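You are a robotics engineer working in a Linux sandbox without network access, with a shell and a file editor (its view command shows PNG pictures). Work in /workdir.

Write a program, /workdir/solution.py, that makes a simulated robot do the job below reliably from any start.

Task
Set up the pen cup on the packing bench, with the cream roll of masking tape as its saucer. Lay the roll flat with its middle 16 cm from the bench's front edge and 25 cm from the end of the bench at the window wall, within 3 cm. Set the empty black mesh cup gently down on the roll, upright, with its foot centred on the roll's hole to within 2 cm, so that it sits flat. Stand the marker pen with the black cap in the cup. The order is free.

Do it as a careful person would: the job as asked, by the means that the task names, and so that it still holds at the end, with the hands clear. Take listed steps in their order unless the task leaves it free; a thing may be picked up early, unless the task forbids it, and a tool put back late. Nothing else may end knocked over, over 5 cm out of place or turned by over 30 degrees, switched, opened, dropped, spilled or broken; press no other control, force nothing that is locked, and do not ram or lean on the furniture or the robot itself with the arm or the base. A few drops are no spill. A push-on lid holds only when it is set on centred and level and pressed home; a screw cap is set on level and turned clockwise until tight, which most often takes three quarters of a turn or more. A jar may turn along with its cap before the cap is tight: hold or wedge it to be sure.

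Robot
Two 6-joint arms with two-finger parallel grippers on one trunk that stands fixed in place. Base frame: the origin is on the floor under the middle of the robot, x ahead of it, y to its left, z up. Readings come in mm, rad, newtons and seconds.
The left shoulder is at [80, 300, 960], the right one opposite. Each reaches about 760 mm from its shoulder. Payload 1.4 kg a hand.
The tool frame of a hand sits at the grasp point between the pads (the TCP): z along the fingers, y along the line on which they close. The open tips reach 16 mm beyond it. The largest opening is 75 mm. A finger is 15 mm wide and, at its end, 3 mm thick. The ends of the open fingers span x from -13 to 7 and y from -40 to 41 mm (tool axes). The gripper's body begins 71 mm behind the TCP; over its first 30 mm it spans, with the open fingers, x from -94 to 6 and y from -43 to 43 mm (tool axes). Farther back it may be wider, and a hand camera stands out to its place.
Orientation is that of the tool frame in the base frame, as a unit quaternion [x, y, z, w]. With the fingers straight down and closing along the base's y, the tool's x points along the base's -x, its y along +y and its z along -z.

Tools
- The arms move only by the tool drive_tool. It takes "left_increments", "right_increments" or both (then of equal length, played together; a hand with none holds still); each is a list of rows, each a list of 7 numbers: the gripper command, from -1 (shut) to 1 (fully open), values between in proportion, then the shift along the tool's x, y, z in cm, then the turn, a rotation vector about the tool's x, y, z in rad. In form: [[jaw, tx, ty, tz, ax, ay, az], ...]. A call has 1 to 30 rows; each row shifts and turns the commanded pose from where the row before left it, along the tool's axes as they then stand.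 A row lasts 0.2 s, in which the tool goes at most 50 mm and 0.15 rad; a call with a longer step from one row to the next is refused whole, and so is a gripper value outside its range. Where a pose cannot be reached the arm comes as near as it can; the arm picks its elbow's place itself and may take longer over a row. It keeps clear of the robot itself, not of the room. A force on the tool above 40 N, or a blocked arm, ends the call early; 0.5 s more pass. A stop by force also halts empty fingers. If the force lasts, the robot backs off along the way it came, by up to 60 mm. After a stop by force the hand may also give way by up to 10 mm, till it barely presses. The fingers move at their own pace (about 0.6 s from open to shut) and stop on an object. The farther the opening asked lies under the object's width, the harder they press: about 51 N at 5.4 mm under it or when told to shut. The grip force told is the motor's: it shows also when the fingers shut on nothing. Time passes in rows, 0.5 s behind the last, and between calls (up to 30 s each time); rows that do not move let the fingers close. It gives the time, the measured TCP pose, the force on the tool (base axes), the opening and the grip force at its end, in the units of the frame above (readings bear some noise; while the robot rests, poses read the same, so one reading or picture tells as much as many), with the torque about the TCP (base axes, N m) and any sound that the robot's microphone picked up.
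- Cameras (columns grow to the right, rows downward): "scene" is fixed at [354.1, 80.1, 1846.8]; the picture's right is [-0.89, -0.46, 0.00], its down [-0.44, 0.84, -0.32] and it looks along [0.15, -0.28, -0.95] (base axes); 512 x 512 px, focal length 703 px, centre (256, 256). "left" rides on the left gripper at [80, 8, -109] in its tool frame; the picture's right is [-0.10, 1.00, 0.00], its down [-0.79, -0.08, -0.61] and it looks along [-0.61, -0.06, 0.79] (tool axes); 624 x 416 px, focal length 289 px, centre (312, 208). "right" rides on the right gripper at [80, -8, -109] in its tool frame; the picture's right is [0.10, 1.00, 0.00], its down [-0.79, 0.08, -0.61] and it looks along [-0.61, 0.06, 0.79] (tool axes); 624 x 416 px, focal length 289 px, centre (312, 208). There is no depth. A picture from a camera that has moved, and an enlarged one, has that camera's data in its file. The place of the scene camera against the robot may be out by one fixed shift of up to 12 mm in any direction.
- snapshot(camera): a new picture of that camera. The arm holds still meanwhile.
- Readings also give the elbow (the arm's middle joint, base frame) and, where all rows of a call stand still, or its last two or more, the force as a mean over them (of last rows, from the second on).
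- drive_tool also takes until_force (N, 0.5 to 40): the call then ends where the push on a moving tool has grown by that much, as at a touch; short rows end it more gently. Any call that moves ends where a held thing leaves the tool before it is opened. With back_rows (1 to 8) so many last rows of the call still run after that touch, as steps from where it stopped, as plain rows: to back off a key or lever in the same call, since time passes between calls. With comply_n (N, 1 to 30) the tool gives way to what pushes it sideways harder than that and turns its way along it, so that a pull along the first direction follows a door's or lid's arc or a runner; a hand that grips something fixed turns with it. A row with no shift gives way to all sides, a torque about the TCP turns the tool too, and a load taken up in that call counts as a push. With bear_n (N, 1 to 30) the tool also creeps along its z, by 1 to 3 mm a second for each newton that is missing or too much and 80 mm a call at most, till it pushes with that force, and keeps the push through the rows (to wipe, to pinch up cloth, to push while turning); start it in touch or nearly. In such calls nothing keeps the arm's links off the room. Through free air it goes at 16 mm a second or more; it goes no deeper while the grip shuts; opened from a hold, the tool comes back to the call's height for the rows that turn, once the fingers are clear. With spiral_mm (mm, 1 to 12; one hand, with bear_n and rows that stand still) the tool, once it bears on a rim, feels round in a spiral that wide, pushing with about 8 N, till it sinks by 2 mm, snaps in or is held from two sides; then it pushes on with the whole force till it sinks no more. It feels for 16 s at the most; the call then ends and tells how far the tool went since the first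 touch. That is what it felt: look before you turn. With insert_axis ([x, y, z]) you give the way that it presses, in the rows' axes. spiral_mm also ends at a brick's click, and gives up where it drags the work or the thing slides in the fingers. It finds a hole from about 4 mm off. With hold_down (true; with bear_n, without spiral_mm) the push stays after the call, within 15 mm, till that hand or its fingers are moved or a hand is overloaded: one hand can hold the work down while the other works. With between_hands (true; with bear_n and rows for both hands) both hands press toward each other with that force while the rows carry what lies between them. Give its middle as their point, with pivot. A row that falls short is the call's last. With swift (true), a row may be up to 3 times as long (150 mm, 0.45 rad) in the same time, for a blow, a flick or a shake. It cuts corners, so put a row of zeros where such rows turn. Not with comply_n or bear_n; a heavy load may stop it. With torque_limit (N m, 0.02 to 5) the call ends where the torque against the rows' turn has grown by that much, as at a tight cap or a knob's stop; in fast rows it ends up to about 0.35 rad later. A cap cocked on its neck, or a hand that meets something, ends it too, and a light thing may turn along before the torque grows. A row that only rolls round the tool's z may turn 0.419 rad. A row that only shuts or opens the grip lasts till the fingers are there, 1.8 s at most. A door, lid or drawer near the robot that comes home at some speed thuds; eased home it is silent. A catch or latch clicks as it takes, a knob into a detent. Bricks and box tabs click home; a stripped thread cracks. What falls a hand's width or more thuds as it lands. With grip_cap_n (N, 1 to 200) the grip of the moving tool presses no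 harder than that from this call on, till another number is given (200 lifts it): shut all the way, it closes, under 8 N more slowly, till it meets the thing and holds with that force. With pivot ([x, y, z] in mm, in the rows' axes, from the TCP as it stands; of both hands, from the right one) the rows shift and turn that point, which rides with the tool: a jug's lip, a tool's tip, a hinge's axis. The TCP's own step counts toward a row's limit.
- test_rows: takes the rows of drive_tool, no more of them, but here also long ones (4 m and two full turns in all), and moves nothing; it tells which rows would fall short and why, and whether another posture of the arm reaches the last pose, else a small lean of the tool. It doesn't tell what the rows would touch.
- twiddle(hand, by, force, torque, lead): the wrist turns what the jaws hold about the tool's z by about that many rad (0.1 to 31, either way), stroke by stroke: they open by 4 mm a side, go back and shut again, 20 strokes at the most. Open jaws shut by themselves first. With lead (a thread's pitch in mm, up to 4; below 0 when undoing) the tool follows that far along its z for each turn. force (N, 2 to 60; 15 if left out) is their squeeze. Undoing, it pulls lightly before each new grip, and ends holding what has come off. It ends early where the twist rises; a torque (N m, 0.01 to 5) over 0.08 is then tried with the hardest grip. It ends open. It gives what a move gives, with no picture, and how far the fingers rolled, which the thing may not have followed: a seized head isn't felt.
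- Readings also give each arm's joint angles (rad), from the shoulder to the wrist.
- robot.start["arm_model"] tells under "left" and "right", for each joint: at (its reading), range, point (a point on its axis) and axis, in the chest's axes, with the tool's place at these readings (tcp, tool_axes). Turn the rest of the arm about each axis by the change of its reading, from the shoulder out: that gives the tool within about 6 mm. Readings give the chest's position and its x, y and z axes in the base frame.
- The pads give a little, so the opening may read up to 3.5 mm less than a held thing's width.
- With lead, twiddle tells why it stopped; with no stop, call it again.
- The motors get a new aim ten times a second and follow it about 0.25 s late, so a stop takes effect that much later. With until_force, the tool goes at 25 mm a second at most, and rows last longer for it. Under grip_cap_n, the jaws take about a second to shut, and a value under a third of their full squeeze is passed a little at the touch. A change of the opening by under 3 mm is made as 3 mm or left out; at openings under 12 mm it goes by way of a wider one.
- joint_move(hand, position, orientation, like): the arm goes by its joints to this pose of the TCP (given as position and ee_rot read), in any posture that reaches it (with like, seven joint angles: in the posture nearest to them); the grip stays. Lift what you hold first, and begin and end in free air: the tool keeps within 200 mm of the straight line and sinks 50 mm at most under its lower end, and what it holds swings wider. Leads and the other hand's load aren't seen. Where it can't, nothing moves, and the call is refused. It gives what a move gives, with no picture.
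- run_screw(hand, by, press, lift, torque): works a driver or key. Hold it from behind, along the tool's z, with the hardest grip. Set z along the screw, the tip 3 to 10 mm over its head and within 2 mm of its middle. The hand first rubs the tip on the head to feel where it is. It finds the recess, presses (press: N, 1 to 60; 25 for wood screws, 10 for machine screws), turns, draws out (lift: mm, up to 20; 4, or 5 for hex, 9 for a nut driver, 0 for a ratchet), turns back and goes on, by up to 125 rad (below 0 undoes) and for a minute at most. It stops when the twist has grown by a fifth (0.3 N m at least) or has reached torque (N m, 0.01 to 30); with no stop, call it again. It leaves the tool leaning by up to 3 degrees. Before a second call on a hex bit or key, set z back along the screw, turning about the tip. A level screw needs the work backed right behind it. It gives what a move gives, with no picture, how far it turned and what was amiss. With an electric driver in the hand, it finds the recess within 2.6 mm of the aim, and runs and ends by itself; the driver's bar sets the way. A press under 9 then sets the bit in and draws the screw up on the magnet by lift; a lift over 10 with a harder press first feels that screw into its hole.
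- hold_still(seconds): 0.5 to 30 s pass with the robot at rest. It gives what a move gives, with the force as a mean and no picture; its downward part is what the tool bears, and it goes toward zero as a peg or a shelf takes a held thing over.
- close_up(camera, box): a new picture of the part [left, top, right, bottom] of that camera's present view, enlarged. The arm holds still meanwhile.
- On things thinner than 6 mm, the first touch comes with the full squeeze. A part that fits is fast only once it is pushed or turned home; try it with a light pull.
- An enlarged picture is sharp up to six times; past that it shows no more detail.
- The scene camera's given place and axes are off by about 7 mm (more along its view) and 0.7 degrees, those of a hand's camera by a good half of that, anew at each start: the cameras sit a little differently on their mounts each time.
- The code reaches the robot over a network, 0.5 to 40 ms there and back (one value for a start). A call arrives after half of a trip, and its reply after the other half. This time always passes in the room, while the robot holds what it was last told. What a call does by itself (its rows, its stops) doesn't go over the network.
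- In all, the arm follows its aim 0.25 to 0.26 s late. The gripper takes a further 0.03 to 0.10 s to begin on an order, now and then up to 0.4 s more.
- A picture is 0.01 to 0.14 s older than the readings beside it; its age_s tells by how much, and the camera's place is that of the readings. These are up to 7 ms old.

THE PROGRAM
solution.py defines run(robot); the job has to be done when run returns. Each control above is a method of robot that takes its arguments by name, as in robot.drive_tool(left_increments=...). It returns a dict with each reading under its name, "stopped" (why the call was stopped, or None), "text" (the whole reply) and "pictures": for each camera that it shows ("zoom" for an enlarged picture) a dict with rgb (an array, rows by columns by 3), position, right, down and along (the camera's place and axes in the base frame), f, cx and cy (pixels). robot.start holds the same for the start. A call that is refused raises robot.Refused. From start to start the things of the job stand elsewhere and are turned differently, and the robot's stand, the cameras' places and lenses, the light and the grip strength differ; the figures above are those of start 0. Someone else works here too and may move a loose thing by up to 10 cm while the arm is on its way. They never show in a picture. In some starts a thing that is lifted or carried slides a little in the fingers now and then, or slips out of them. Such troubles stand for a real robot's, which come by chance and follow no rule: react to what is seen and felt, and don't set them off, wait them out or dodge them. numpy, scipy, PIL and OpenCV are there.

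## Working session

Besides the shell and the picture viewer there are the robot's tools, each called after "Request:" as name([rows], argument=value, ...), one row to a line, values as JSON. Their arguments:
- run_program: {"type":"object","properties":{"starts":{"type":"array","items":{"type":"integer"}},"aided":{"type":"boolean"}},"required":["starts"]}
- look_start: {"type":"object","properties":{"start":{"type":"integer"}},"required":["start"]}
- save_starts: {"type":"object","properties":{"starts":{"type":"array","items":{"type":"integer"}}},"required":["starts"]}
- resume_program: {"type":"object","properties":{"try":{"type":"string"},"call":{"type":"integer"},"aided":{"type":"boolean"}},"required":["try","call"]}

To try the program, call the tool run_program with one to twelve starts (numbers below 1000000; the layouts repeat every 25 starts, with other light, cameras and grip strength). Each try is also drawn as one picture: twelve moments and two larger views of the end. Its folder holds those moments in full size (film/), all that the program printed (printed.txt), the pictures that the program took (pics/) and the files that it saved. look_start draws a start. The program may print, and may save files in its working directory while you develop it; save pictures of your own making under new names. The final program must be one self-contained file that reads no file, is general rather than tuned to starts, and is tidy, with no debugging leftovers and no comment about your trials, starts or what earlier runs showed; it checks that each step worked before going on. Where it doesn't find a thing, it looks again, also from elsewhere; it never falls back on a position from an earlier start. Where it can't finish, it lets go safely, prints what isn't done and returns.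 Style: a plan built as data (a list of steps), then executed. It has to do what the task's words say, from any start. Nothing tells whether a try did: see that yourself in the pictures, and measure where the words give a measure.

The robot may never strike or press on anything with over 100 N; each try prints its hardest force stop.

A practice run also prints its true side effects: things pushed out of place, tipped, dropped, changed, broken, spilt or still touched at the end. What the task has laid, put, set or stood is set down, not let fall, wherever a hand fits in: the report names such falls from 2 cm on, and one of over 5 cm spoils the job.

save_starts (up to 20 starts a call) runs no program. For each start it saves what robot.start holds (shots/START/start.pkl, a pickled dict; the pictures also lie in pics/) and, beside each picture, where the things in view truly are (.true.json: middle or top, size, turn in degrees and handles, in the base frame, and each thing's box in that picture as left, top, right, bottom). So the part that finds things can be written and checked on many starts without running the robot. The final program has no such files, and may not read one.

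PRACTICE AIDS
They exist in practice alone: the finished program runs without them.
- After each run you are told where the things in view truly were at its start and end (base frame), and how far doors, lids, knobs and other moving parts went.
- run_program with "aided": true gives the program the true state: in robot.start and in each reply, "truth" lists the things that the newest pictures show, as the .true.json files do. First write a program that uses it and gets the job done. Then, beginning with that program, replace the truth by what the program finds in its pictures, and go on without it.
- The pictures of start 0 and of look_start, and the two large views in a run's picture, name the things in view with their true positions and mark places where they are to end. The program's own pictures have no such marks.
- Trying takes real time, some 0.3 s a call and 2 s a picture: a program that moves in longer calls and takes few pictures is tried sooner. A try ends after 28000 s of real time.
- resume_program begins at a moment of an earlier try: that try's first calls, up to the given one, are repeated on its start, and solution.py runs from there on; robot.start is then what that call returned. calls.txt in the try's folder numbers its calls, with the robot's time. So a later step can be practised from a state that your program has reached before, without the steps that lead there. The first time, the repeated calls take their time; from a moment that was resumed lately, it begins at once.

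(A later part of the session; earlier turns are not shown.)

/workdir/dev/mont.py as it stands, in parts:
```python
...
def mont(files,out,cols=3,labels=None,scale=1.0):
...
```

View /workdir/view/a.png

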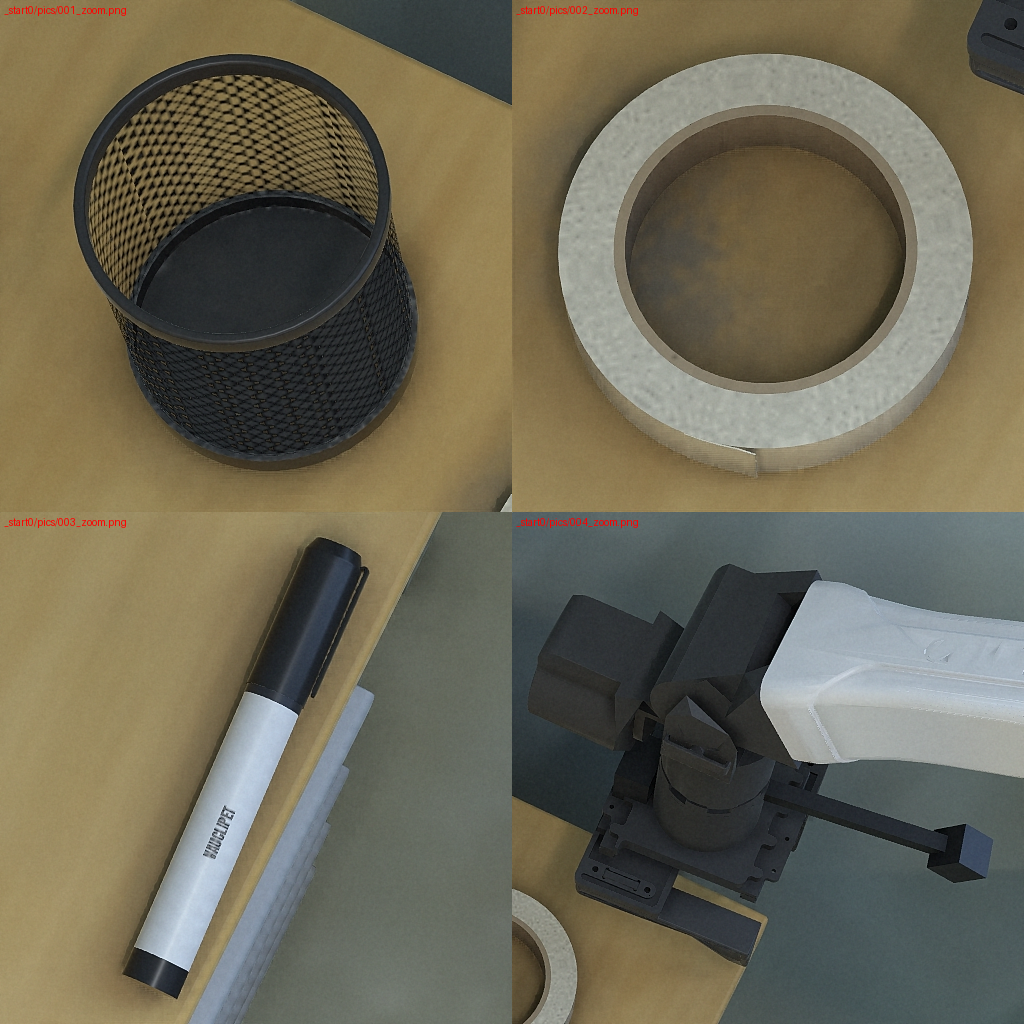

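View /workdir/runs/003_start0/film.png

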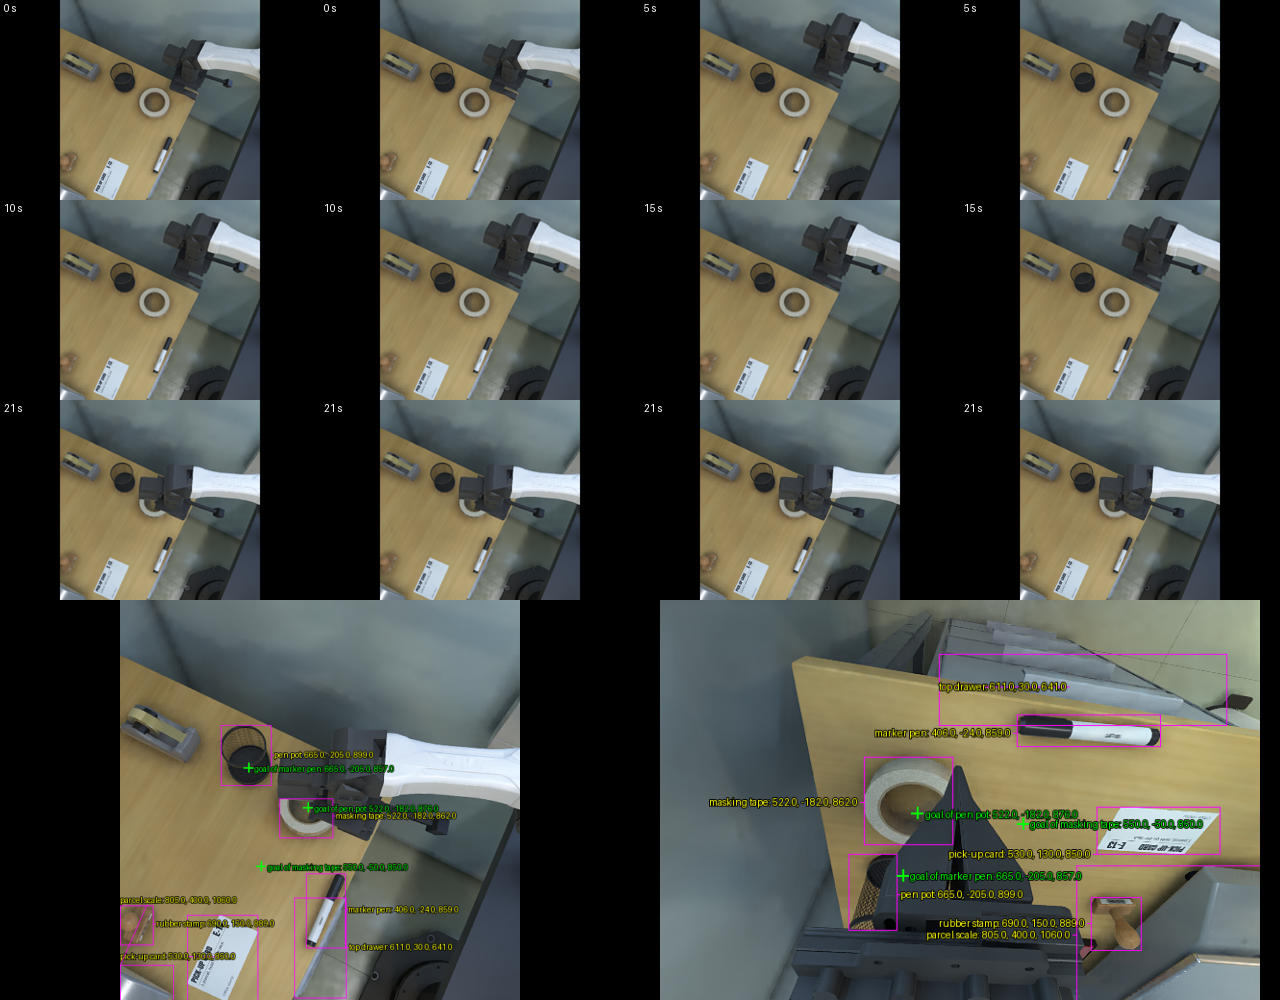

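View /workdir/runs/003_start0/pics/033_right.png

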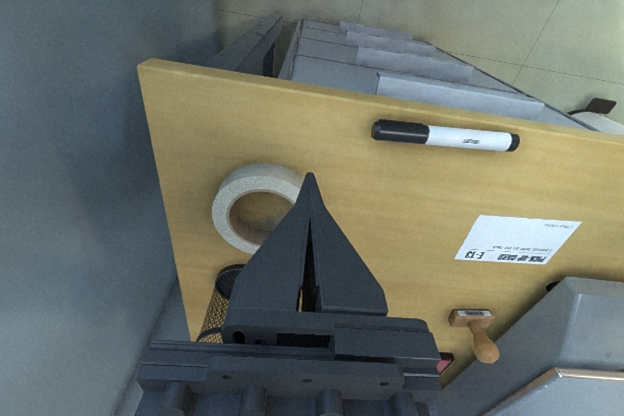

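```bash
cd /workdir
cat > dev/kin.py <<'E'
import numpy as np
from scipy.spatial.transform import Rotation as Rot
UP,FORE,BEND,LINK=264.0,252.1,0.240,74.0
WR=np.array([-44.0,0,-166.5])
def ik(p,R,side):
    "side=-1 right, +1 left; returns q (6), margin dict"
    W=p+R@WR
    d=W-np.array([60.,300.*side,960.])
    az=np.arctan2(d[1],d[0]); r=np.hypot(d[0],d[1])
    c,s=np.cos(az),np.sin(az)
    L=np.array([[c,s,0],[-s,c,0],[0,0,1]])@R
    z=L[:,2]
    sw=np.arcsin(np.clip(z[1],-1,1))
    pit=np.arctan2(z[0],z[2])%(2*np.pi)
    link=np.array([np.sin(pit),0,np.cos(pit)])
    x0=np.array([np.cos(pit),0,-np.sin(pit)])
    y0=np.cross(z,x0)
    roll=np.arctan2(L[:,0]@y0,L[:,0]@x0)
    a=r-20-LINK*link[0]; h=d[2]-LINK*link[2]
    D=np.hypot(a,h)
    if D>UP+FORE: return None,D
    e=np.arccos(np.clip((D*D-UP**2-FORE**2)/(2*UP*FORE),-1,1))
    q1=np.arctan2(a,h)-np.arctan2(FORE*np.sin(e),UP+FORE*np.cos(e))
    q3=e+BEND
    return np.array([az,q1,q3,pit-q1-q3,sw,roll]),D
def ok(p,R,side,dmax=505,m=0.08):
    q,D=ik(p,R,side)
    return q is not None and D<=dmax and abs(q[3])<1.536-m and abs(q[4])<1.536-m and abs(q[5])<2.059-m and q[2]<3.05-m and -1.5<q[1]<2.0
def tilt(az,b):
    z=np.array([np.sin(b)*np.cos(az),np.sin(b)*np.sin(az),-np.cos(b)]); y=np.array([-np.sin(az),np.cos(az),0]); return np.c_[np.cross(y,z),y,z]
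if __name__=='__main__':
    print(ik(np.array([393.5,-149.1,1001.1]),Rot.from_rotvec([-0.019,3.123,0.025]).as_matrix(),-1),[0.379, 0.538, 0.0, 1.051, 1.531, 1.562, 0.367])
    print(ik(np.array([397.4, 299.7, 885.7]),Rot.from_quat([0.004, 1.0, 0.003, 0.002]).as_matrix(),1))
E
python3 dev/kin.py
cat > dev/lay.py <<'E'
import json,numpy as np
def truth(i):
    T={}
    for c in ('scene','left','right'):
        for t in json.load(open(f'/workdir/shots/{i}/pics/000_{c}.true.json'))['things']: T[t['name']]=t
    return T
def corner(i):
    T=truth(i); s=T['pick-up card']['centre'] if 'pick-up card' in T else None
    return np.array([s[0]-530+390,s[1]-130-300])
E
python3 - <<'E'
import sys;sys.path.insert(0,'dev')
from kin import *; from lay import *
for i in range(25):
    T=truth(i); c=corner(i); g=c+[160,250]
    def minb(p,dmax):
        az=np.arctan2(p[1]+300,p[0]-60)
        for b in range(0,95):
            if ok(np.array(p,float),tilt(az,np.radians(b)),-1,dmax): return b
    t=T['masking tape']['centre']; k=T['pen pot']['centre']
    print(i,c,T['pick-up card']['yaw'],'tape',minb([*t[:2],860],500),minb([*t[:2],920],500),'goal',minb([*g,860],500),'cup',minb([*k[:2],940],500),minb([*k[:2],940],510),minb([*k[:2],985],510),'cupgoal',minb([*g,985],500), 'tape rel',np.array(t[:2])-c,'cup rel',np.array(k[:2])-c,'pen rel',np.array(T['marker pen']['centre'][:2])-c)
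E
```

```text
(array([0.37813354, 0.53818171, 1.04997614, 1.5304408 , 0.00821156,
       0.36606031]), np.float64(474.3743446423763)) [0.379, 0.538, 0.0, 1.051, 1.531, 1.562, 0.367]
(array([-0.00433069,  0.46407438,  1.62688331,  1.04663695,  0.00600123,
        0.00368127]), np.float64(396.97994893603806))
0 [ 390. -300.] -86.0 tape 6 11 goal 23 cup 43 40 45 cupgoal 34 tape rel [132. 118.] cup rel [275.  95.] pen rel [ 16. 276.]
1 [ 340. -350.] -86.0 tape 0 0 goal 7 cup 39 37 41 cupgoal 20 tape rel [ 53. 131.] cup rel [315.  82.] pen rel [ 42. 312.]
2 [ 390. -300.] -86.0 tape 0 1 goal 23 cup 38 36 40 cupgoal 34 tape rel [ 58. 195.] cup rel [259.  43.] pen rel [ 30. 370.]
3 [ 390. -300.] -86.0 tape 4 9 goal 23 cup 62 59 63 cupgoal 34 tape rel [127. 101.] cup rel [315. 250.] pen rel [ 44. 321.]
4 [ 290. -300.] -86.0 tape 2 7 goal 2 cup 52 50 54 cupgoal 16 tape rel [200. 167.] cup rel [389. 209.] pen rel [ 70. 272.]
5 [ 390. -300.] -86.0 tape 5 10 goal 23 cup 62 59 63 cupgoal 34 tape rel [139.  56.] cup rel [320. 234.] pen rel [ 30. 347.]
6 [ 390. -300.] -86.0 tape 0 2 goal 23 cup 52 50 54 cupgoal 34 tape rel [102.  64.] cup rel [289. 211.] pen rel [ 36. 297.]
7 [ 390. -300.] -86.0 tape 5 10 goal 23 cup 64 61 65 cupgoal 34 tape rel [137.  80.] cup rel [320. 255.] pen rel [ 59. 310.]
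8 [ 390. -300.] -86.0 tape 0 4 goal 23 cup 53 50 54 cupgoal 34 tape rel [101. 114.] cup rel [301. 177.] pen rel [ 50. 280.]
9 [ 390. -300.] -86.0 tape 0 0 goal 23 cup 64 61 65 cupgoal 34 tape rel [89. 71.] cup rel [323. 252.] pen rel [ 23. 257.]
10 [ 390. -300.] -86.0 tape 0 0 goal 23 cup 41 39 43 cupgoal 34 tape rel [90. 54.] cup rel [267.  96.] pen rel [ 51. 331.]
11 [ 340. -300.] -86.0 tape 0 4 goal 13 cup 54 51 55 cupgoal 25 tape rel [159.  89.] cup rel [344. 215.] pen rel [ 47. 218.]
12 [ 390. -300.] -86.0 tape 0 0 goal 23 cup 50 48 52 cupgoal 34 tape rel [55. 62.] cup rel [310.  78.] pen rel [ 29. 370.]
13 [ 390. -350.] -86.0 tape 0 0 goal 18 cup 51 48 52 cupgoal 30 tape rel [ 58. 101.] cup rel [301. 197.] pen rel [ 20. 284.]
14 [ 390. -350.] -86.0 tape 8 13 goal 18 cup 42 40 44 cupgoal 30 tape rel [146. 152.] cup rel [279.  41.] pen rel [ 37. 258.]
15 [ 390. -300.] -86.0 tape 12 17 goal 23 cup 49 46 50 cupgoal 34 tape rel [152. 145.] cup rel [305.  72.] pen rel [ 37. 337.]
16 [ 340. -350.] -86.0 tape 0 0 goal 7 cup 49 47 51 cupgoal 20 tape rel [141.  77.] cup rel [341. 212.] pen rel [ 40. 255.]
17 [ 340. -300.] -86.0 tape 1 6 goal 13 cup 36 34 39 cupgoal 25 tape rel [144. 170.] cup rel [293. 106.] pen rel [ 21. 321.]
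18 [ 390. -350.] -86.0 tape 0 2 goal 18 cup 42 39 44 cupgoal 30 tape rel [106. 117.] cup rel [277.  91.] pen rel [ 74. 406.]
19 [ 390. -300.] -86.0 tape 14 19 goal 23 cup 58 55 59 cupgoal 34 tape rel [168. 119.] cup rel [306. 234.] pen rel [ 37. 283.]
20 [ 390. -300.] -86.0 tape 0 0 goal 23 cup 35 33 38 cupgoal 34 tape rel [ 61. 125.] cup rel [241.  93.] pen rel [ 31. 349.]
21 [ 290. -300.] -86.0 tape 0 1 goal 2 cup 25 23 28 cupgoal 16 tape rel [169. 167.] cup rel [295.  82.] pen rel [ 76. 363.]
22 [ 390. -300.] -86.0 tape 9 14 goal 23 cup 49 47 51 cupgoal 34 tape rel [150. 106.] cup rel [310.  36.] pen rel [ 47. 307.]
23 [ 290. -300.] -86.0 tape 0 0 goal 2 cup 41 38 43 cupgoal 16 tape rel [ 47. 131.] cup rel [330. 222.] pen rel [ 51. 381.]
24 [ 390. -300.] -86.0 tape 0 0 goal 23 cup 56 53 57 cupgoal 34 tape rel [ 43. 116.] cup rel [286. 259.] pen rel [ 39. 273.]
```

```bash
cd /workdir; cat > dev/base.py <<'E'
import numpy as np, pickle
from scipy.spatial.transform import Rotation as Rot
def tilt(az,b):
    z=np.array([np.sin(b)*np.cos(az),np.sin(b)*np.sin(az),-np.cos(b)]); y=np.array([-np.sin(az),np.cos(az),0]); return np.c_[np.cross(y,z),y,z]
class Arm:
    def __init__(s,robot,hand):
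        s.robot=robot; s.hand=hand; s.r=robot.start; s.p,s.R=s.meas(); s.jaw=1
    def meas(s): return np.array(s.r[s.hand+'_position']),Rot.from_quat(s.r[s.hand+'_ee_rot']).as_matrix()
    def go(s,p,R=None,jaw=None,step=30,**kw):
        p=np.array(p,float); R=s.R if R is None else R
        if jaw is not None: s.jaw=jaw
        rv=Rot.from_matrix(s.R.T@R).as_rotvec(); n=max(1,int(np.ceil(max(np.linalg.norm(p-s.p)/step,np.linalg.norm(rv)/0.12))))
        rows=[];Rc=s.R
        for i in range(n):
            rows.append([s.jaw,*(Rc.T@(p-s.p)/n/10),*(rv/n)]); Rc=Rc@Rot.from_rotvec(rv/n).as_matrix()
        for k in range(0,n,30):
            s.r=s.robot.drive_tool(**{s.hand+'_increments':[[float(x) for x in r] for r in rows[k:k+30]]},**kw)
        s.p,s.R=p,R
        mp,mR=s.meas()
        print(s.hand,'t',s.r['t'],'cmd',p.round(1),'err',(mp-p).round(1),np.degrees(Rot.from_matrix(mR@R.T).as_rotvec()).round(1),'F',s.r[s.hand+'_wrist_force'],'open',s.r[s.hand+'_opening'],s.r[s.hand+'_finger_force'],s.r['stopped'])
        return s.r
def proj(c,P):
    d=np.asarray(P,float)-c['position']; return np.stack([d@c['right'],d@c['down']],-1)/(d@c['along'])[...,None]*c['f']+[c['cx'],c['cy']]
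def zoom(robot,P,half):
    c=robot.start['pictures']['scene']; u=proj(c,P); h=half*c['f']/((P-c['position'])@c['along'])
    return robot.close_up(camera='scene',box=[int(max(0,u[0]-h)),int(max(0,u[1]-h)),int(min(512,u[0]+h)),int(min(512,u[1]+h))])['pictures']['zoom']
E
cat dev/base.py > solution.py; cat >> solution.py <<'E'
def run(robot):
    A=Arm(robot,'right'); out=[]
    A.go(A.p+[0,0,100])
    P=np.array([480,-60,1100.]); az=np.arctan2(240,420)
    A.go([420,-280,1080],tilt(0,0.9))
    for roll,jaw in ((0,1),(0,-1),(np.pi/2,-1),(-np.pi/2,-1)):
        R=tilt(az,np.pi/2)@Rot.from_rotvec([0,0,roll]).as_matrix()
        A.go(P,R,jaw); A.go(P,R)
        z=zoom(robot,P+R@[-10,0,-60],125)
        h=robot.snapshot(camera='right')['pictures']['right']
        out.append((A.meas(),z,h))
    pickle.dump(out,open('grip.pkl','wb'))
E
```

```text
(no output)
```

Request:
run_program(starts=[18])

```text
start 18: the program ran to its end; ended at 19 s after 18 calls; force stops 0; side effects: none; picture: runs/004_start18/film.png
truly, at the start (base frame, mm): masking tape middle [496.0, -233.0, 862.0], turned 65.0 degrees; pen pot middle [667.0, -259.0, 899.0], turned -69.0 degrees; marker pen middle [464.0, 56.0, 859.0], turned -100.0 degrees; parcel scale tare button middle [606.0, 290.0, 914.0], slid to -0.0 (shut 0.0, open 2.0); pick-up card middle [530.0, 80.0, 850.0], turned -86.0 degrees; rubber stamp middle [690.0, 100.0, 889.0], turned -82.0 degrees; parcel scale middle [805.0, 350.0, 1060.0], turned -90.0 degrees; top drawer middle [611.0, -20.0, 641.0], slid to 0.0 (shut 0.0, open 328.0)
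truly, at the end (base frame, mm): masking tape middle [496.0, -233.0, 862.0], turned 65.0 degrees; pen pot middle [667.0, -259.0, 899.0], turned -69.0 degrees; marker pen middle [464.0, 56.0, 859.0], turned -100.0 degrees; parcel scale tare button middle [606.0, 290.0, 914.0], slid to -0.0 (shut 0.0, open 2.0); pick-up card middle [530.0, 80.0, 850.0], turned -86.0 degrees; rubber stamp middle [690.0, 100.0, 889.0], turned -82.0 degrees; parcel scale middle [805.0, 350.0, 1060.0], turned -90.0 degrees
truly, parts that move: parcel scale tare button slides from 0 (shut) to 2 (open) mm: -0 at the start, -0 to -0 on the way, -0 at the end; top drawer slides from 0 (shut) to 328 (open) mm: 0 at the start, 0 to 0 on the way, 0 at the end
right t 1.4 cmd [ 393.7 -302.9  984.9] err [-0.9 -0.9 -3.4] [-0.   0.6 -0.1] F [-3.6, 0.3, -2.7] open 74.9 0.1 None
right t 3.6 cmd [ 420. -280. 1080.] err [ 0.2 -0.1 -1.1] [0.1 0.6 0.2] F [3.5, -0.3, 4.0] open 74.9 0.1 None
right t 5.7 cmd [ 480.  -60. 1100.] err [ 1.4 -4.4  5.5] [ 0.6 -0.  -0.3] F [-1.1, -1.0, 2.9] open 74.9 0.1 None
right t 6.4 cmd [ 480.  -60. 1100.] err [ 1.3 -4.4  5.3] [ 0.6 -0.  -0.3] F [0.2, 0.8, 1.9] open 74.9 0.0 None
right t 7.6 cmd [ 480.  -60. 1100.] err [ 1.5 -3.4  3.9] [ 0.4 -0.2 -0.2] F [0.2, -0.9, 0.0] open 0.0 36.2 None
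right t 8.4 cmd [ 480.  -60. 1100.] err [ 1.4 -3.4  3.9] [ 0.4 -0.2 -0.2] F [-0.3, 0.0, 1.5] open 0.0 35.7 None
right t 11.9 cmd [ 480.  -60. 1100.] err [-0.3  0.9  4.5] [ 0.  -0.5 -0.1] F [0.8, 1.3, 2.6] open 0.0 36.0 None
right t 12.6 cmd [ 480.  -60. 1100.] err [-0.3  0.9  4.4] [ 0.  -0.5 -0.1] F [-0.2, 1.2, 2.4] open 0.0 35.8 None
right t 18.6 cmd [ 480.  -60. 1100.] err [ 0.7 -1.6  4.5] [ 0.5 -0.2  0.3] F [-3.1, -3.1, 2.8] open 0.0 35.3 None
right t 19.3 cmd [ 480.  -60. 1100.] err [ 0.6 -1.6  4.5] [ 0.6 -0.1  0.2] F [-0.4, -0.4, 2.5] open 0.0 36.3 None
```

```bash
cd /workdir; ls runs/004_start18; python3 - <<'E'
import sys;sys.path.insert(0,'dev')
from base import *; from mont import *
import cv2
o=pickle.load(open('runs/004_start18/grip.pkl','rb'))
ims=[]
for k,((p,R),z,h) in enumerate(o):
    im=(np.clip(z['rgb']/255.,0,1)**0.6*255).astype(np.uint8)
    im=cv2.resize(im,None,fx=1.5,fy=1.5)
    for a in range(-100,101,20):
        for b in range(-180,41,20):
            P=p+R@([a,0,b] if k>=2 else [0,a,b]); u=proj(z,P)*1.5
            cv2.circle(im,tuple(int(x) for x in u),3 if (a or b) else 5,(255,0,0) if (a==0 or b==0) else (0,255,0),1)
    ims.append(im)
mont(ims,'view/a.png',2)
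E
```

```text
calls.txt
film
film.png
grip.pkl
pics
printed.txt
solution.py
```

View /workdir/view/a.png

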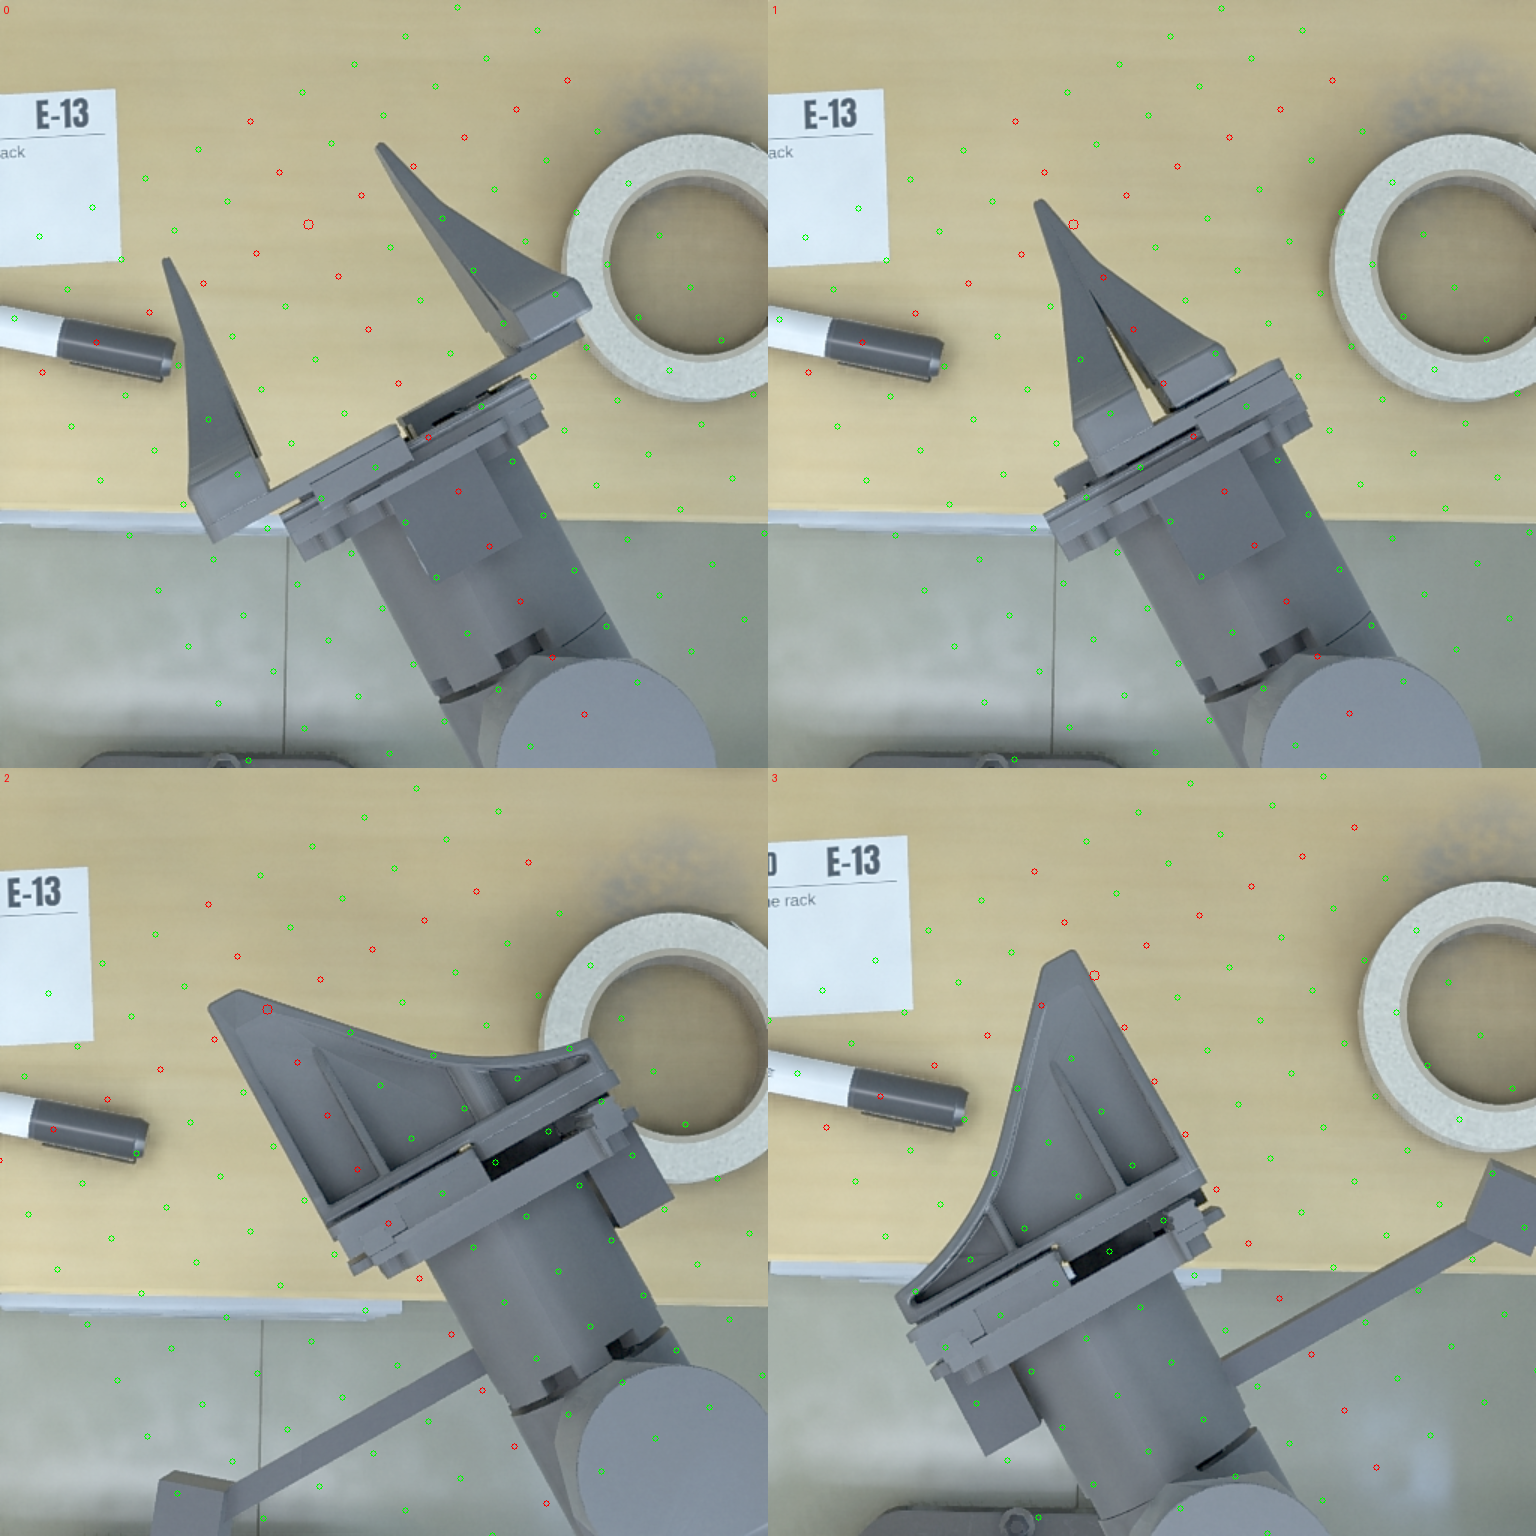

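```bash
cd /workdir
python3 - <<'E'
import sys;sys.path.insert(0,'dev')
from kin import *; from lay import *
def grasp(P,u,al,rho):
    Z=np.array([0,0,-1.]); y=np.cross(Z,u)
    R=np.c_[u,y,Z]@Rot.from_rotvec([rho,0,0]).as_matrix()@Rot.from_rotvec([0,al,0]).as_matrix()
    return R
for i in range(25):
    T=truth(i); c=corner(i); g=c+[160,250]
    t=T['marker pen']; a=np.radians(t['yaw']); u=np.array([np.cos(a),np.sin(a),0]); C=np.array(t['centre'],float)
    s=f"{i} {t['centre'][:2]} {t['yaw']}"
    for name,uu in (('capdown',u),('capup',-u)):
      for side in (-1,1):
        best=None
        for al in range(-20,36,2):
            for rho in range(-24,25,2):
                R=grasp(C,uu,np.radians(al),np.radians(rho)); P=C-48*uu+[0,0,8]
                if ok(P,R,side,508) and ok(P+[0,0,35],R,side,512):
                    cost=abs(rho)+max(0,5-al)*0.7
                    if best is None or cost<best[0]: best=(cost,al,rho)
        if best: s+=f" | {name} {'RL'[side>0]} al={best[1]} rho={best[2]}"
    print(s)
E
```

```text
0 [406.0, -24.0] -87.0 | capdown R al=-4 rho=0 | capup R al=6 rho=0 | capup L al=-16 rho=0
1 [382.0, -38.0] 95.0 | capdown R al=6 rho=0 | capdown L al=-14 rho=0 | capup R al=2 rho=0
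2 [420.0, 70.0] -96.0 | capdown R al=-20 rho=10 | capdown L al=6 rho=0 | capup L al=6 rho=-2
3 [434.0, 21.0] 104.0 | capdown R al=6 rho=0 | capdown L al=-14 rho=0 | capup R al=2 rho=14
4 [360.0, -28.0] -88.0 | capdown R al=2 rho=0 | capup R al=16 rho=0 | capup L al=-8 rho=0
5 [420.0, 47.0] -114.0 | capdown R al=-20 rho=6 | capdown L al=6 rho=0 | capup L al=6 rho=0
6 [426.0, -3.0] 96.0 | capdown R al=6 rho=0 | capdown L al=-16 rho=0 | capup R al=-12 rho=0
7 [449.0, 10.0] 71.0 | capdown L al=6 rho=-10 | capup R al=-20 rho=4 | capup L al=6 rho=0
8 [440.0, -20.0] -90.0 | capdown R al=-10 rho=2 | capdown L al=26 rho=-16 | capup R al=10 rho=0 | capup L al=-20 rho=-2
9 [413.0, -43.0] 97.0 | capdown R al=6 rho=0 | capdown L al=-20 rho=0 | capup R al=2 rho=2
10 [441.0, 31.0] 119.0 | capdown R al=16 rho=0 | capdown L al=-14 rho=0 | capup R al=4 rho=10
11 [387.0, -82.0] 99.0 | capdown R al=6 rho=0 | capdown L al=-20 rho=-6 | capup R al=6 rho=0
12 [419.0, 70.0] -102.0 | capdown R al=-20 rho=12 | capdown L al=6 rho=0 | capup L al=6 rho=0
13 [410.0, -66.0] -85.0 | capdown R al=6 rho=2 | capup R al=6 rho=0 | capup L al=-20 rho=-6
14 [427.0, -92.0] -81.0 | capdown R al=6 rho=0 | capup R al=6 rho=0 | capup L al=-20 rho=-20
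15 [427.0, 37.0] -95.0 | capdown R al=-20 rho=2 | capdown L al=6 rho=0 | capup L al=0 rho=-4
16 [380.0, -95.0] 106.0 | capdown R al=6 rho=0 | capdown L al=-20 rho=-12 | capup R al=6 rho=0
17 [361.0, 21.0] -80.0 | capdown R al=-4 rho=0 | capup R al=8 rho=0 | capup L al=-2 rho=0
18 [464.0, 56.0] -100.0 | capdown R al=-20 rho=18 | capdown L al=6 rho=0 | capup L al=2 rho=-6
19 [427.0, -17.0] -119.0 | capdown R al=-14 rho=0 | capdown L al=6 rho=0 | capup L al=4 rho=-6
20 [421.0, 49.0] -59.0 | capdown R al=4 rho=10 | capup R al=6 rho=0 | capup L al=-8 rho=0
21 [366.0, 63.0] 91.0 | capdown L al=6 rho=0 | capup R al=-16 rho=0 | capup L al=8 rho=0
22 [437.0, 7.0] 102.0 | capdown R al=6 rho=0 | capdown L al=-16 rho=0 | capup R al=2 rho=12
23 [341.0, 81.0] -95.0 | capdown R al=-16 rho=0 | capdown L al=6 rho=0 | capup L al=6 rho=0
24 [429.0, -27.0] 112.0 | capdown R al=6 rho=0 | capdown L al=-20 rho=-2 | capup R al=6 rho=4
```

```bash
cd /workdir
cat dev/base.py > solution.py; sed -n '/^UP,FORE/,/^def tilt/p' dev/kin.py | sed '$d' >> solution.py; cat >> solution.py <<'E'
LOG=[]
def run(robot):
    A=Arm(robot,'right'); B=Arm(robot,'left'); T={}
    def upd(r):
        for t in r.get('truth',[]): T[t['name']]=t
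    def pic(arm,tag,scene=False):
        arm.go(arm.p)
        r=robot.snapshot(camera=arm.hand); upd(r); d=dict(tag=tag,hand=arm.hand,pic=r['pictures'][arm.hand],meas=arm.meas(),open=arm.r[arm.hand+'_opening'],q=arm.r[arm.hand+'_joint angles'])
        if scene:
            r=robot.snapshot(camera='scene'); upd(r); d['scene']=r['pictures']['scene']
        d['truth']=dict(T); LOG.append(d); pickle.dump(LOG,open('log.pkl','wb'))
        print('PIC',len(LOG)-1,tag,[(n[:7],T[n]['centre'],T[n]['tilt']) for n in ('masking tape','pen pot','marker pen')])
    upd(robot.start); Z=np.array([0,0,1.])
    C=lambda n:np.array(T[n]['centre'],float)
    azi=lambda p,s=-1:np.arctan2(p[1]-300*s,p[0]-60)
    A.go(A.p+[0,0,90]); A.go([310,-290,1000],tilt(0,0.5)); pic(A,'park',True)
    G=np.r_[C('pick-up card')[:2]+[20,-180],850]
    def pinch(c,rad,z,b,side=1):
        p=c.copy()
        for i in range(3):
            R=tilt(azi(p),b); p=c+side*rad*R[:,1]; p[2]=z
        return p,R
    b=np.radians(28)
    p,R=pinch(C('masking tape'),47,872,b); A.go(p+90*Z,R,0.4); pic(A,'tape90')
    p,R=pinch(C('masking tape'),47,872,b); A.go(p+35*Z,R); pic(A,'tape35')
    A.go(p,step=10); pic(A,'tape0'); A.go(p,jaw=-1); A.go(p+30*Z,step=10); pic(A,'tapeheld')
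    p,R=pinch(G,47,872,b); A.go(p+30*Z,R,step=15); pic(A,'tapeover',True)
    for dz in (10,4,0,-4,-8): A.go(p+dz*Z,step=4)
    A.go(A.p,jaw=0.2); A.go(p+60*Z); pic(A,'tapedone')
    for bd in range(38,70):
        p,R=pinch(C('pen pot'),39,942,np.radians(bd))
        if ok(p,R,-1,503) and ok(p+40*Z,R,-1,510): break
    b=np.radians(bd); print('tilt',bd)
    back=lambda R:np.cross(Z,R[:,1])
    A.go(A.p+80*Z); A.go(p+70*Z+70*back(R),R,0.2); pic(A,'cup70')
    p,R=pinch(C('pen pot'),39,942,b)
    A.go(p+35*Z,R); pic(A,'cup35'); A.go(p,step=8); pic(A,'cup0'); A.go(p,jaw=-1); A.go(p+42*Z,step=8); pic(A,'cupheld',True)
    p,R=pinch(C('masking tape'),39,967,b); A.go(p+17*Z,R,step=12); pic(A,'cupover',True)
    for dz in (8,4,0,-4,-8): A.go(p+dz*Z,step=4)
    pic(A,'cupdown'); A.go(A.p,jaw=-0.2); A.go(p+50*Z,step=10); pic(A,'cupdone')
    A.go([400,-250,1050],tilt(0.15,0.7)); A.go([310,-290,1000],tilt(0,0.5)); pic(A,'park',True)
    def plan():
        a=np.radians(T['marker pen']['yaw']); u=np.array([np.cos(a),np.sin(a),0]); best=None
        for side in (-1,1):
          for al in range(-20,36,2):
            for rho in range(-24,25,2):
                R=np.c_[u,np.cross(-Z,u),-Z]@Rot.from_rotvec([np.radians(rho),0,0]).as_matrix()@Rot.from_rotvec([0,np.radians(al),0]).as_matrix(); P=C('marker pen')-50*u+[0,0,8]
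                if ok(P,R,side,506) and ok(P+[0,0,45],R,side,512):
                    cost=abs(rho)+max(0,15-al)*0.7
                    if best is None or cost<best[0]: best=(cost,al,rho,side,P,R)
        return best
    _,al,rho,side,P,R=plan(); print('pen',al,rho,side); H=A if side<0 else B
    if side>0: B.go(B.p+90*Z)
    H.go(P+80*Z-40*np.array([np.cos(azi(P,side)),np.sin(azi(P,side)),0]),R,0.2); pic(H,'pen80')
    H.go(P+35*Z,R); pic(H,'pen35')
    for dz in (12,6,2,-2,-6,-10): H.go(P+dz*Z,step=4)
    pic(H,'pen0'); H.go(H.p,jaw=-1); H.go(P+30*Z,step=8); pic(H,'penheld')
    c=C('pen pot'); az=azi(c,side); d=np.array([np.cos(az),np.sin(az),0]); R=tilt(az,np.radians(90-al))
    H.go(np.r_[c[:2],1000]-170*d,tilt(az,np.radians(25)))
    H.go(np.r_[c[:2],1110]-110*d,R); pic(H,'pen up',True)
    p=np.r_[c[:2],995]-R@[0,0,8]*[1,1,0]
    H.go(p+115*Z); pic(H,'pen over',True)
    for dz in (60,20,10,5,0,-5): H.go(p+dz*Z,step=8)
    pic(H,'pen in'); H.go(H.p,jaw=0.6); pic(H,'pen free'); H.go(p-80*d+20*Z); pic(H,'done',True)
E
```

```text
(no output)
```

Request:
run_program(starts=[3], aided=true)

```text
start 3: the program ran to its end; ended at 87 s after 109 calls; force stops 0; side effects: none; picture: runs/005_start3/film.png
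truly, at the start (base frame, mm): masking tape middle [517.0, -199.0, 862.0], turned -42.0 degrees; pen pot middle [705.0, -50.0, 899.0], turned -156.0 degrees; marker pen middle [434.0, 21.0, 859.0], turned 104.0 degrees; pick-up card middle [530.0, 130.0, 850.0], turned -86.0 degrees; rubber stamp middle [690.0, 150.0, 889.0], turned -82.0 degrees; top drawer middle [611.0, 30.0, 641.0], slid to 0.0 (shut 0.0, open 328.0); parcel scale middle [805.0, 400.0, 1060.0], turned -90.0 degrees
truly, at the end (base frame, mm): masking tape middle [488.0, -47.0, 862.0], turned -17.0 degrees; pen pot middle [586.0, -40.0, 899.0], turned -133.0 degrees; marker pen middle [426.0, 20.0, 859.0], turned 84.0 degrees; pick-up card middle [530.0, 130.0, 850.0], turned -86.0 degrees; rubber stamp middle [690.0, 150.0, 889.0], turned -82.0 degrees; top drawer middle [611.0, 30.0, 641.0], slid to 0.0 (shut 0.0, open 328.0); ink pad middle [854.0, 130.0, 857.0], turned -90.0 degrees; tape dispenser middle [850.0, -180.0, 886.0], turned 0.0 degrees; calculator middle [539.0, 65.0, 600.0], turned -60.0 degrees
truly, parts that move: top drawer slides from 0 (shut) to 328 (open) mm: 0 at the start, 0 to 0 on the way, 0 at the end; parcel scale tare button slides from 0 (shut) to 2 (open) mm: -0 at the start, -0 to -0 on the way, -0 at the end; ink pad lid turns from 0 (shut) to 170 (open) degrees: 170 at the start, 170 to 170 on the way, 170 at the end; second drawer slides from 0 (shut) to 328 (open) mm: 0 at the start, 0 to 0 on the way, 0 at the end
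, 859.0], 0)]
left t 70.4 cmd [ 443.2   52.3 1000. ] err [-0.5 -1.9 -4.6] [ 0.3  0.8 -0.6] F [4.1, -3.7, 2.9] open 0.0 38.2 None
left t 73.1 cmd [ 493.6   19.7 1110. ] err [-0.4 -0.   5.4] [-0.3 -0.2 -0. ] F [0.0, -0.2, 1.8] open 0.0 38.2 None
left t 73.8 cmd [ 493.6   19.7 1110. ] err [-0.4 -0.   5.3] [-0.3 -0.1  0. ] F [0.4, -0.2, 1.4] open 0.0 38.2 None
PIC 19 pen up [('masking', [488.0, -47.0, 862.0], 0), ('pen pot', [586.0, -40.0, 899.0], 0), ('marker ', [426.0, 20.0, 859.0], 0)]
left t 75.2 cmd [ 579.3  -35.7 1110. ] err [-3.5  1.2  3.8] [-0.3 -0.3  0. ] F [-5.1, 3.0, -0.6] open 0.0 38.6 None
left t 75.9 cmd [ 579.3  -35.7 1110. ] err [-3.4  1.3  4. ] [-0.3 -0.3  0. ] F [-5.1, 3.0, -0.6] open 0.0 38.9 None
PIC 20 pen over [('masking', [488.0, -47.0, 862.0], 0), ('pen pot', [586.0, -40.0, 899.0], 0), ('marker ', [426.0, 20.0, 859.0], 0)]
left t 77.9 cmd [ 579.3  -35.7 1055. ] err [-0.  -0.9  6.1] [-0.2 -0.2 -0.1] F [0.5, -1.5, 3.9] open 0.0 38.4 None
left t 79.4 cmd [ 579.3  -35.7 1015. ] err [-0.  -0.8  7. ] [-0.1 -0.2  0. ] F [0.4, 0.2, 2.6] open 0.0 38.1 None
left t 80.3 cmd [ 579.3  -35.7 1005. ] err [ 1.  -0.8  6.2] [-0.2 -0.1  0.1] F [-0.4, -0.5, 2.5] open 0.0 38.4 None
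left t 81.0 cmd [ 579.3  -35.7 1000. ] err [ 0.7 -0.6  6.1] [-0.2 -0.2  0.1] F [0.3, -0.7, 2.3] open 0.0 38.4 None
left t 81.7 cmd [579.3 -35.7 995. ] err [ 1.6 -0.6  6.1] [-0.3 -0.3  0. ] F [-1.1, -0.2, 2.3] open 0.0 37.9 None
left t 82.4 cmd [579.3 -35.7 990. ] err [ 1.5 -0.8  6.6] [-0.4 -0.4 -0. ] F [0.3, 0.3, 2.1] open 0.0 37.9 None
left t 83.2 cmd [579.3 -35.7 990. ] err [ 1.5 -0.8  6.5] [-0.4 -0.4 -0. ] F [-0.2, -0.4, 2.4] open 0.0 38.4 None
PIC 21 pen in [('masking', [488.0, -47.0, 862.0], 0), ('pen pot', [586.0, -40.0, 899.0], 0), ('marker ', [426.0, 20.0, 859.0], 0)]
left t 84.3 cmd [579.3 -35.7 990. ] err [ 1.5 -1.   6.2] [-0.4 -0.4  0.2] F [0.0, 0.6, 2.1] open 60.5 0.0 None
left t 85.0 cmd [579.3 -35.7 990. ] err [ 1.5 -1.   6.2] [-0.4 -0.4  0.2] F [0.2, -0.5, 1.8] open 60.5 0.1 None
PIC 22 pen free [('masking', [488.0, -47.0, 862.0], 0), ('pen pot', [586.0, -40.0, 899.0], 0), ('marker ', [426.0, 20.0, 859.0], 0)]
left t 86.2 cmd [ 512.2    7.7 1015. ] err [ 1.2 -2.1 -4.9] [ 0.4  0.6 -0. ] F [6.0, -3.8, -3.3] open 60.5 0.1 None
left t 86.9 cmd [ 512.2    7.7 1015. ] err [ 1.4 -1.7 -5.2] [ 0.4  0.6 -0. ] F [3.4, -2.5, -2.0] open 60.5 0.0 None
PIC 23 done [('masking', [488.0, -47.0, 862.0], 0), ('pen pot', [586.0, -40.0, 899.0], 0), ('marker ', [426.0, 20.0, 859.0], 0)]
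```

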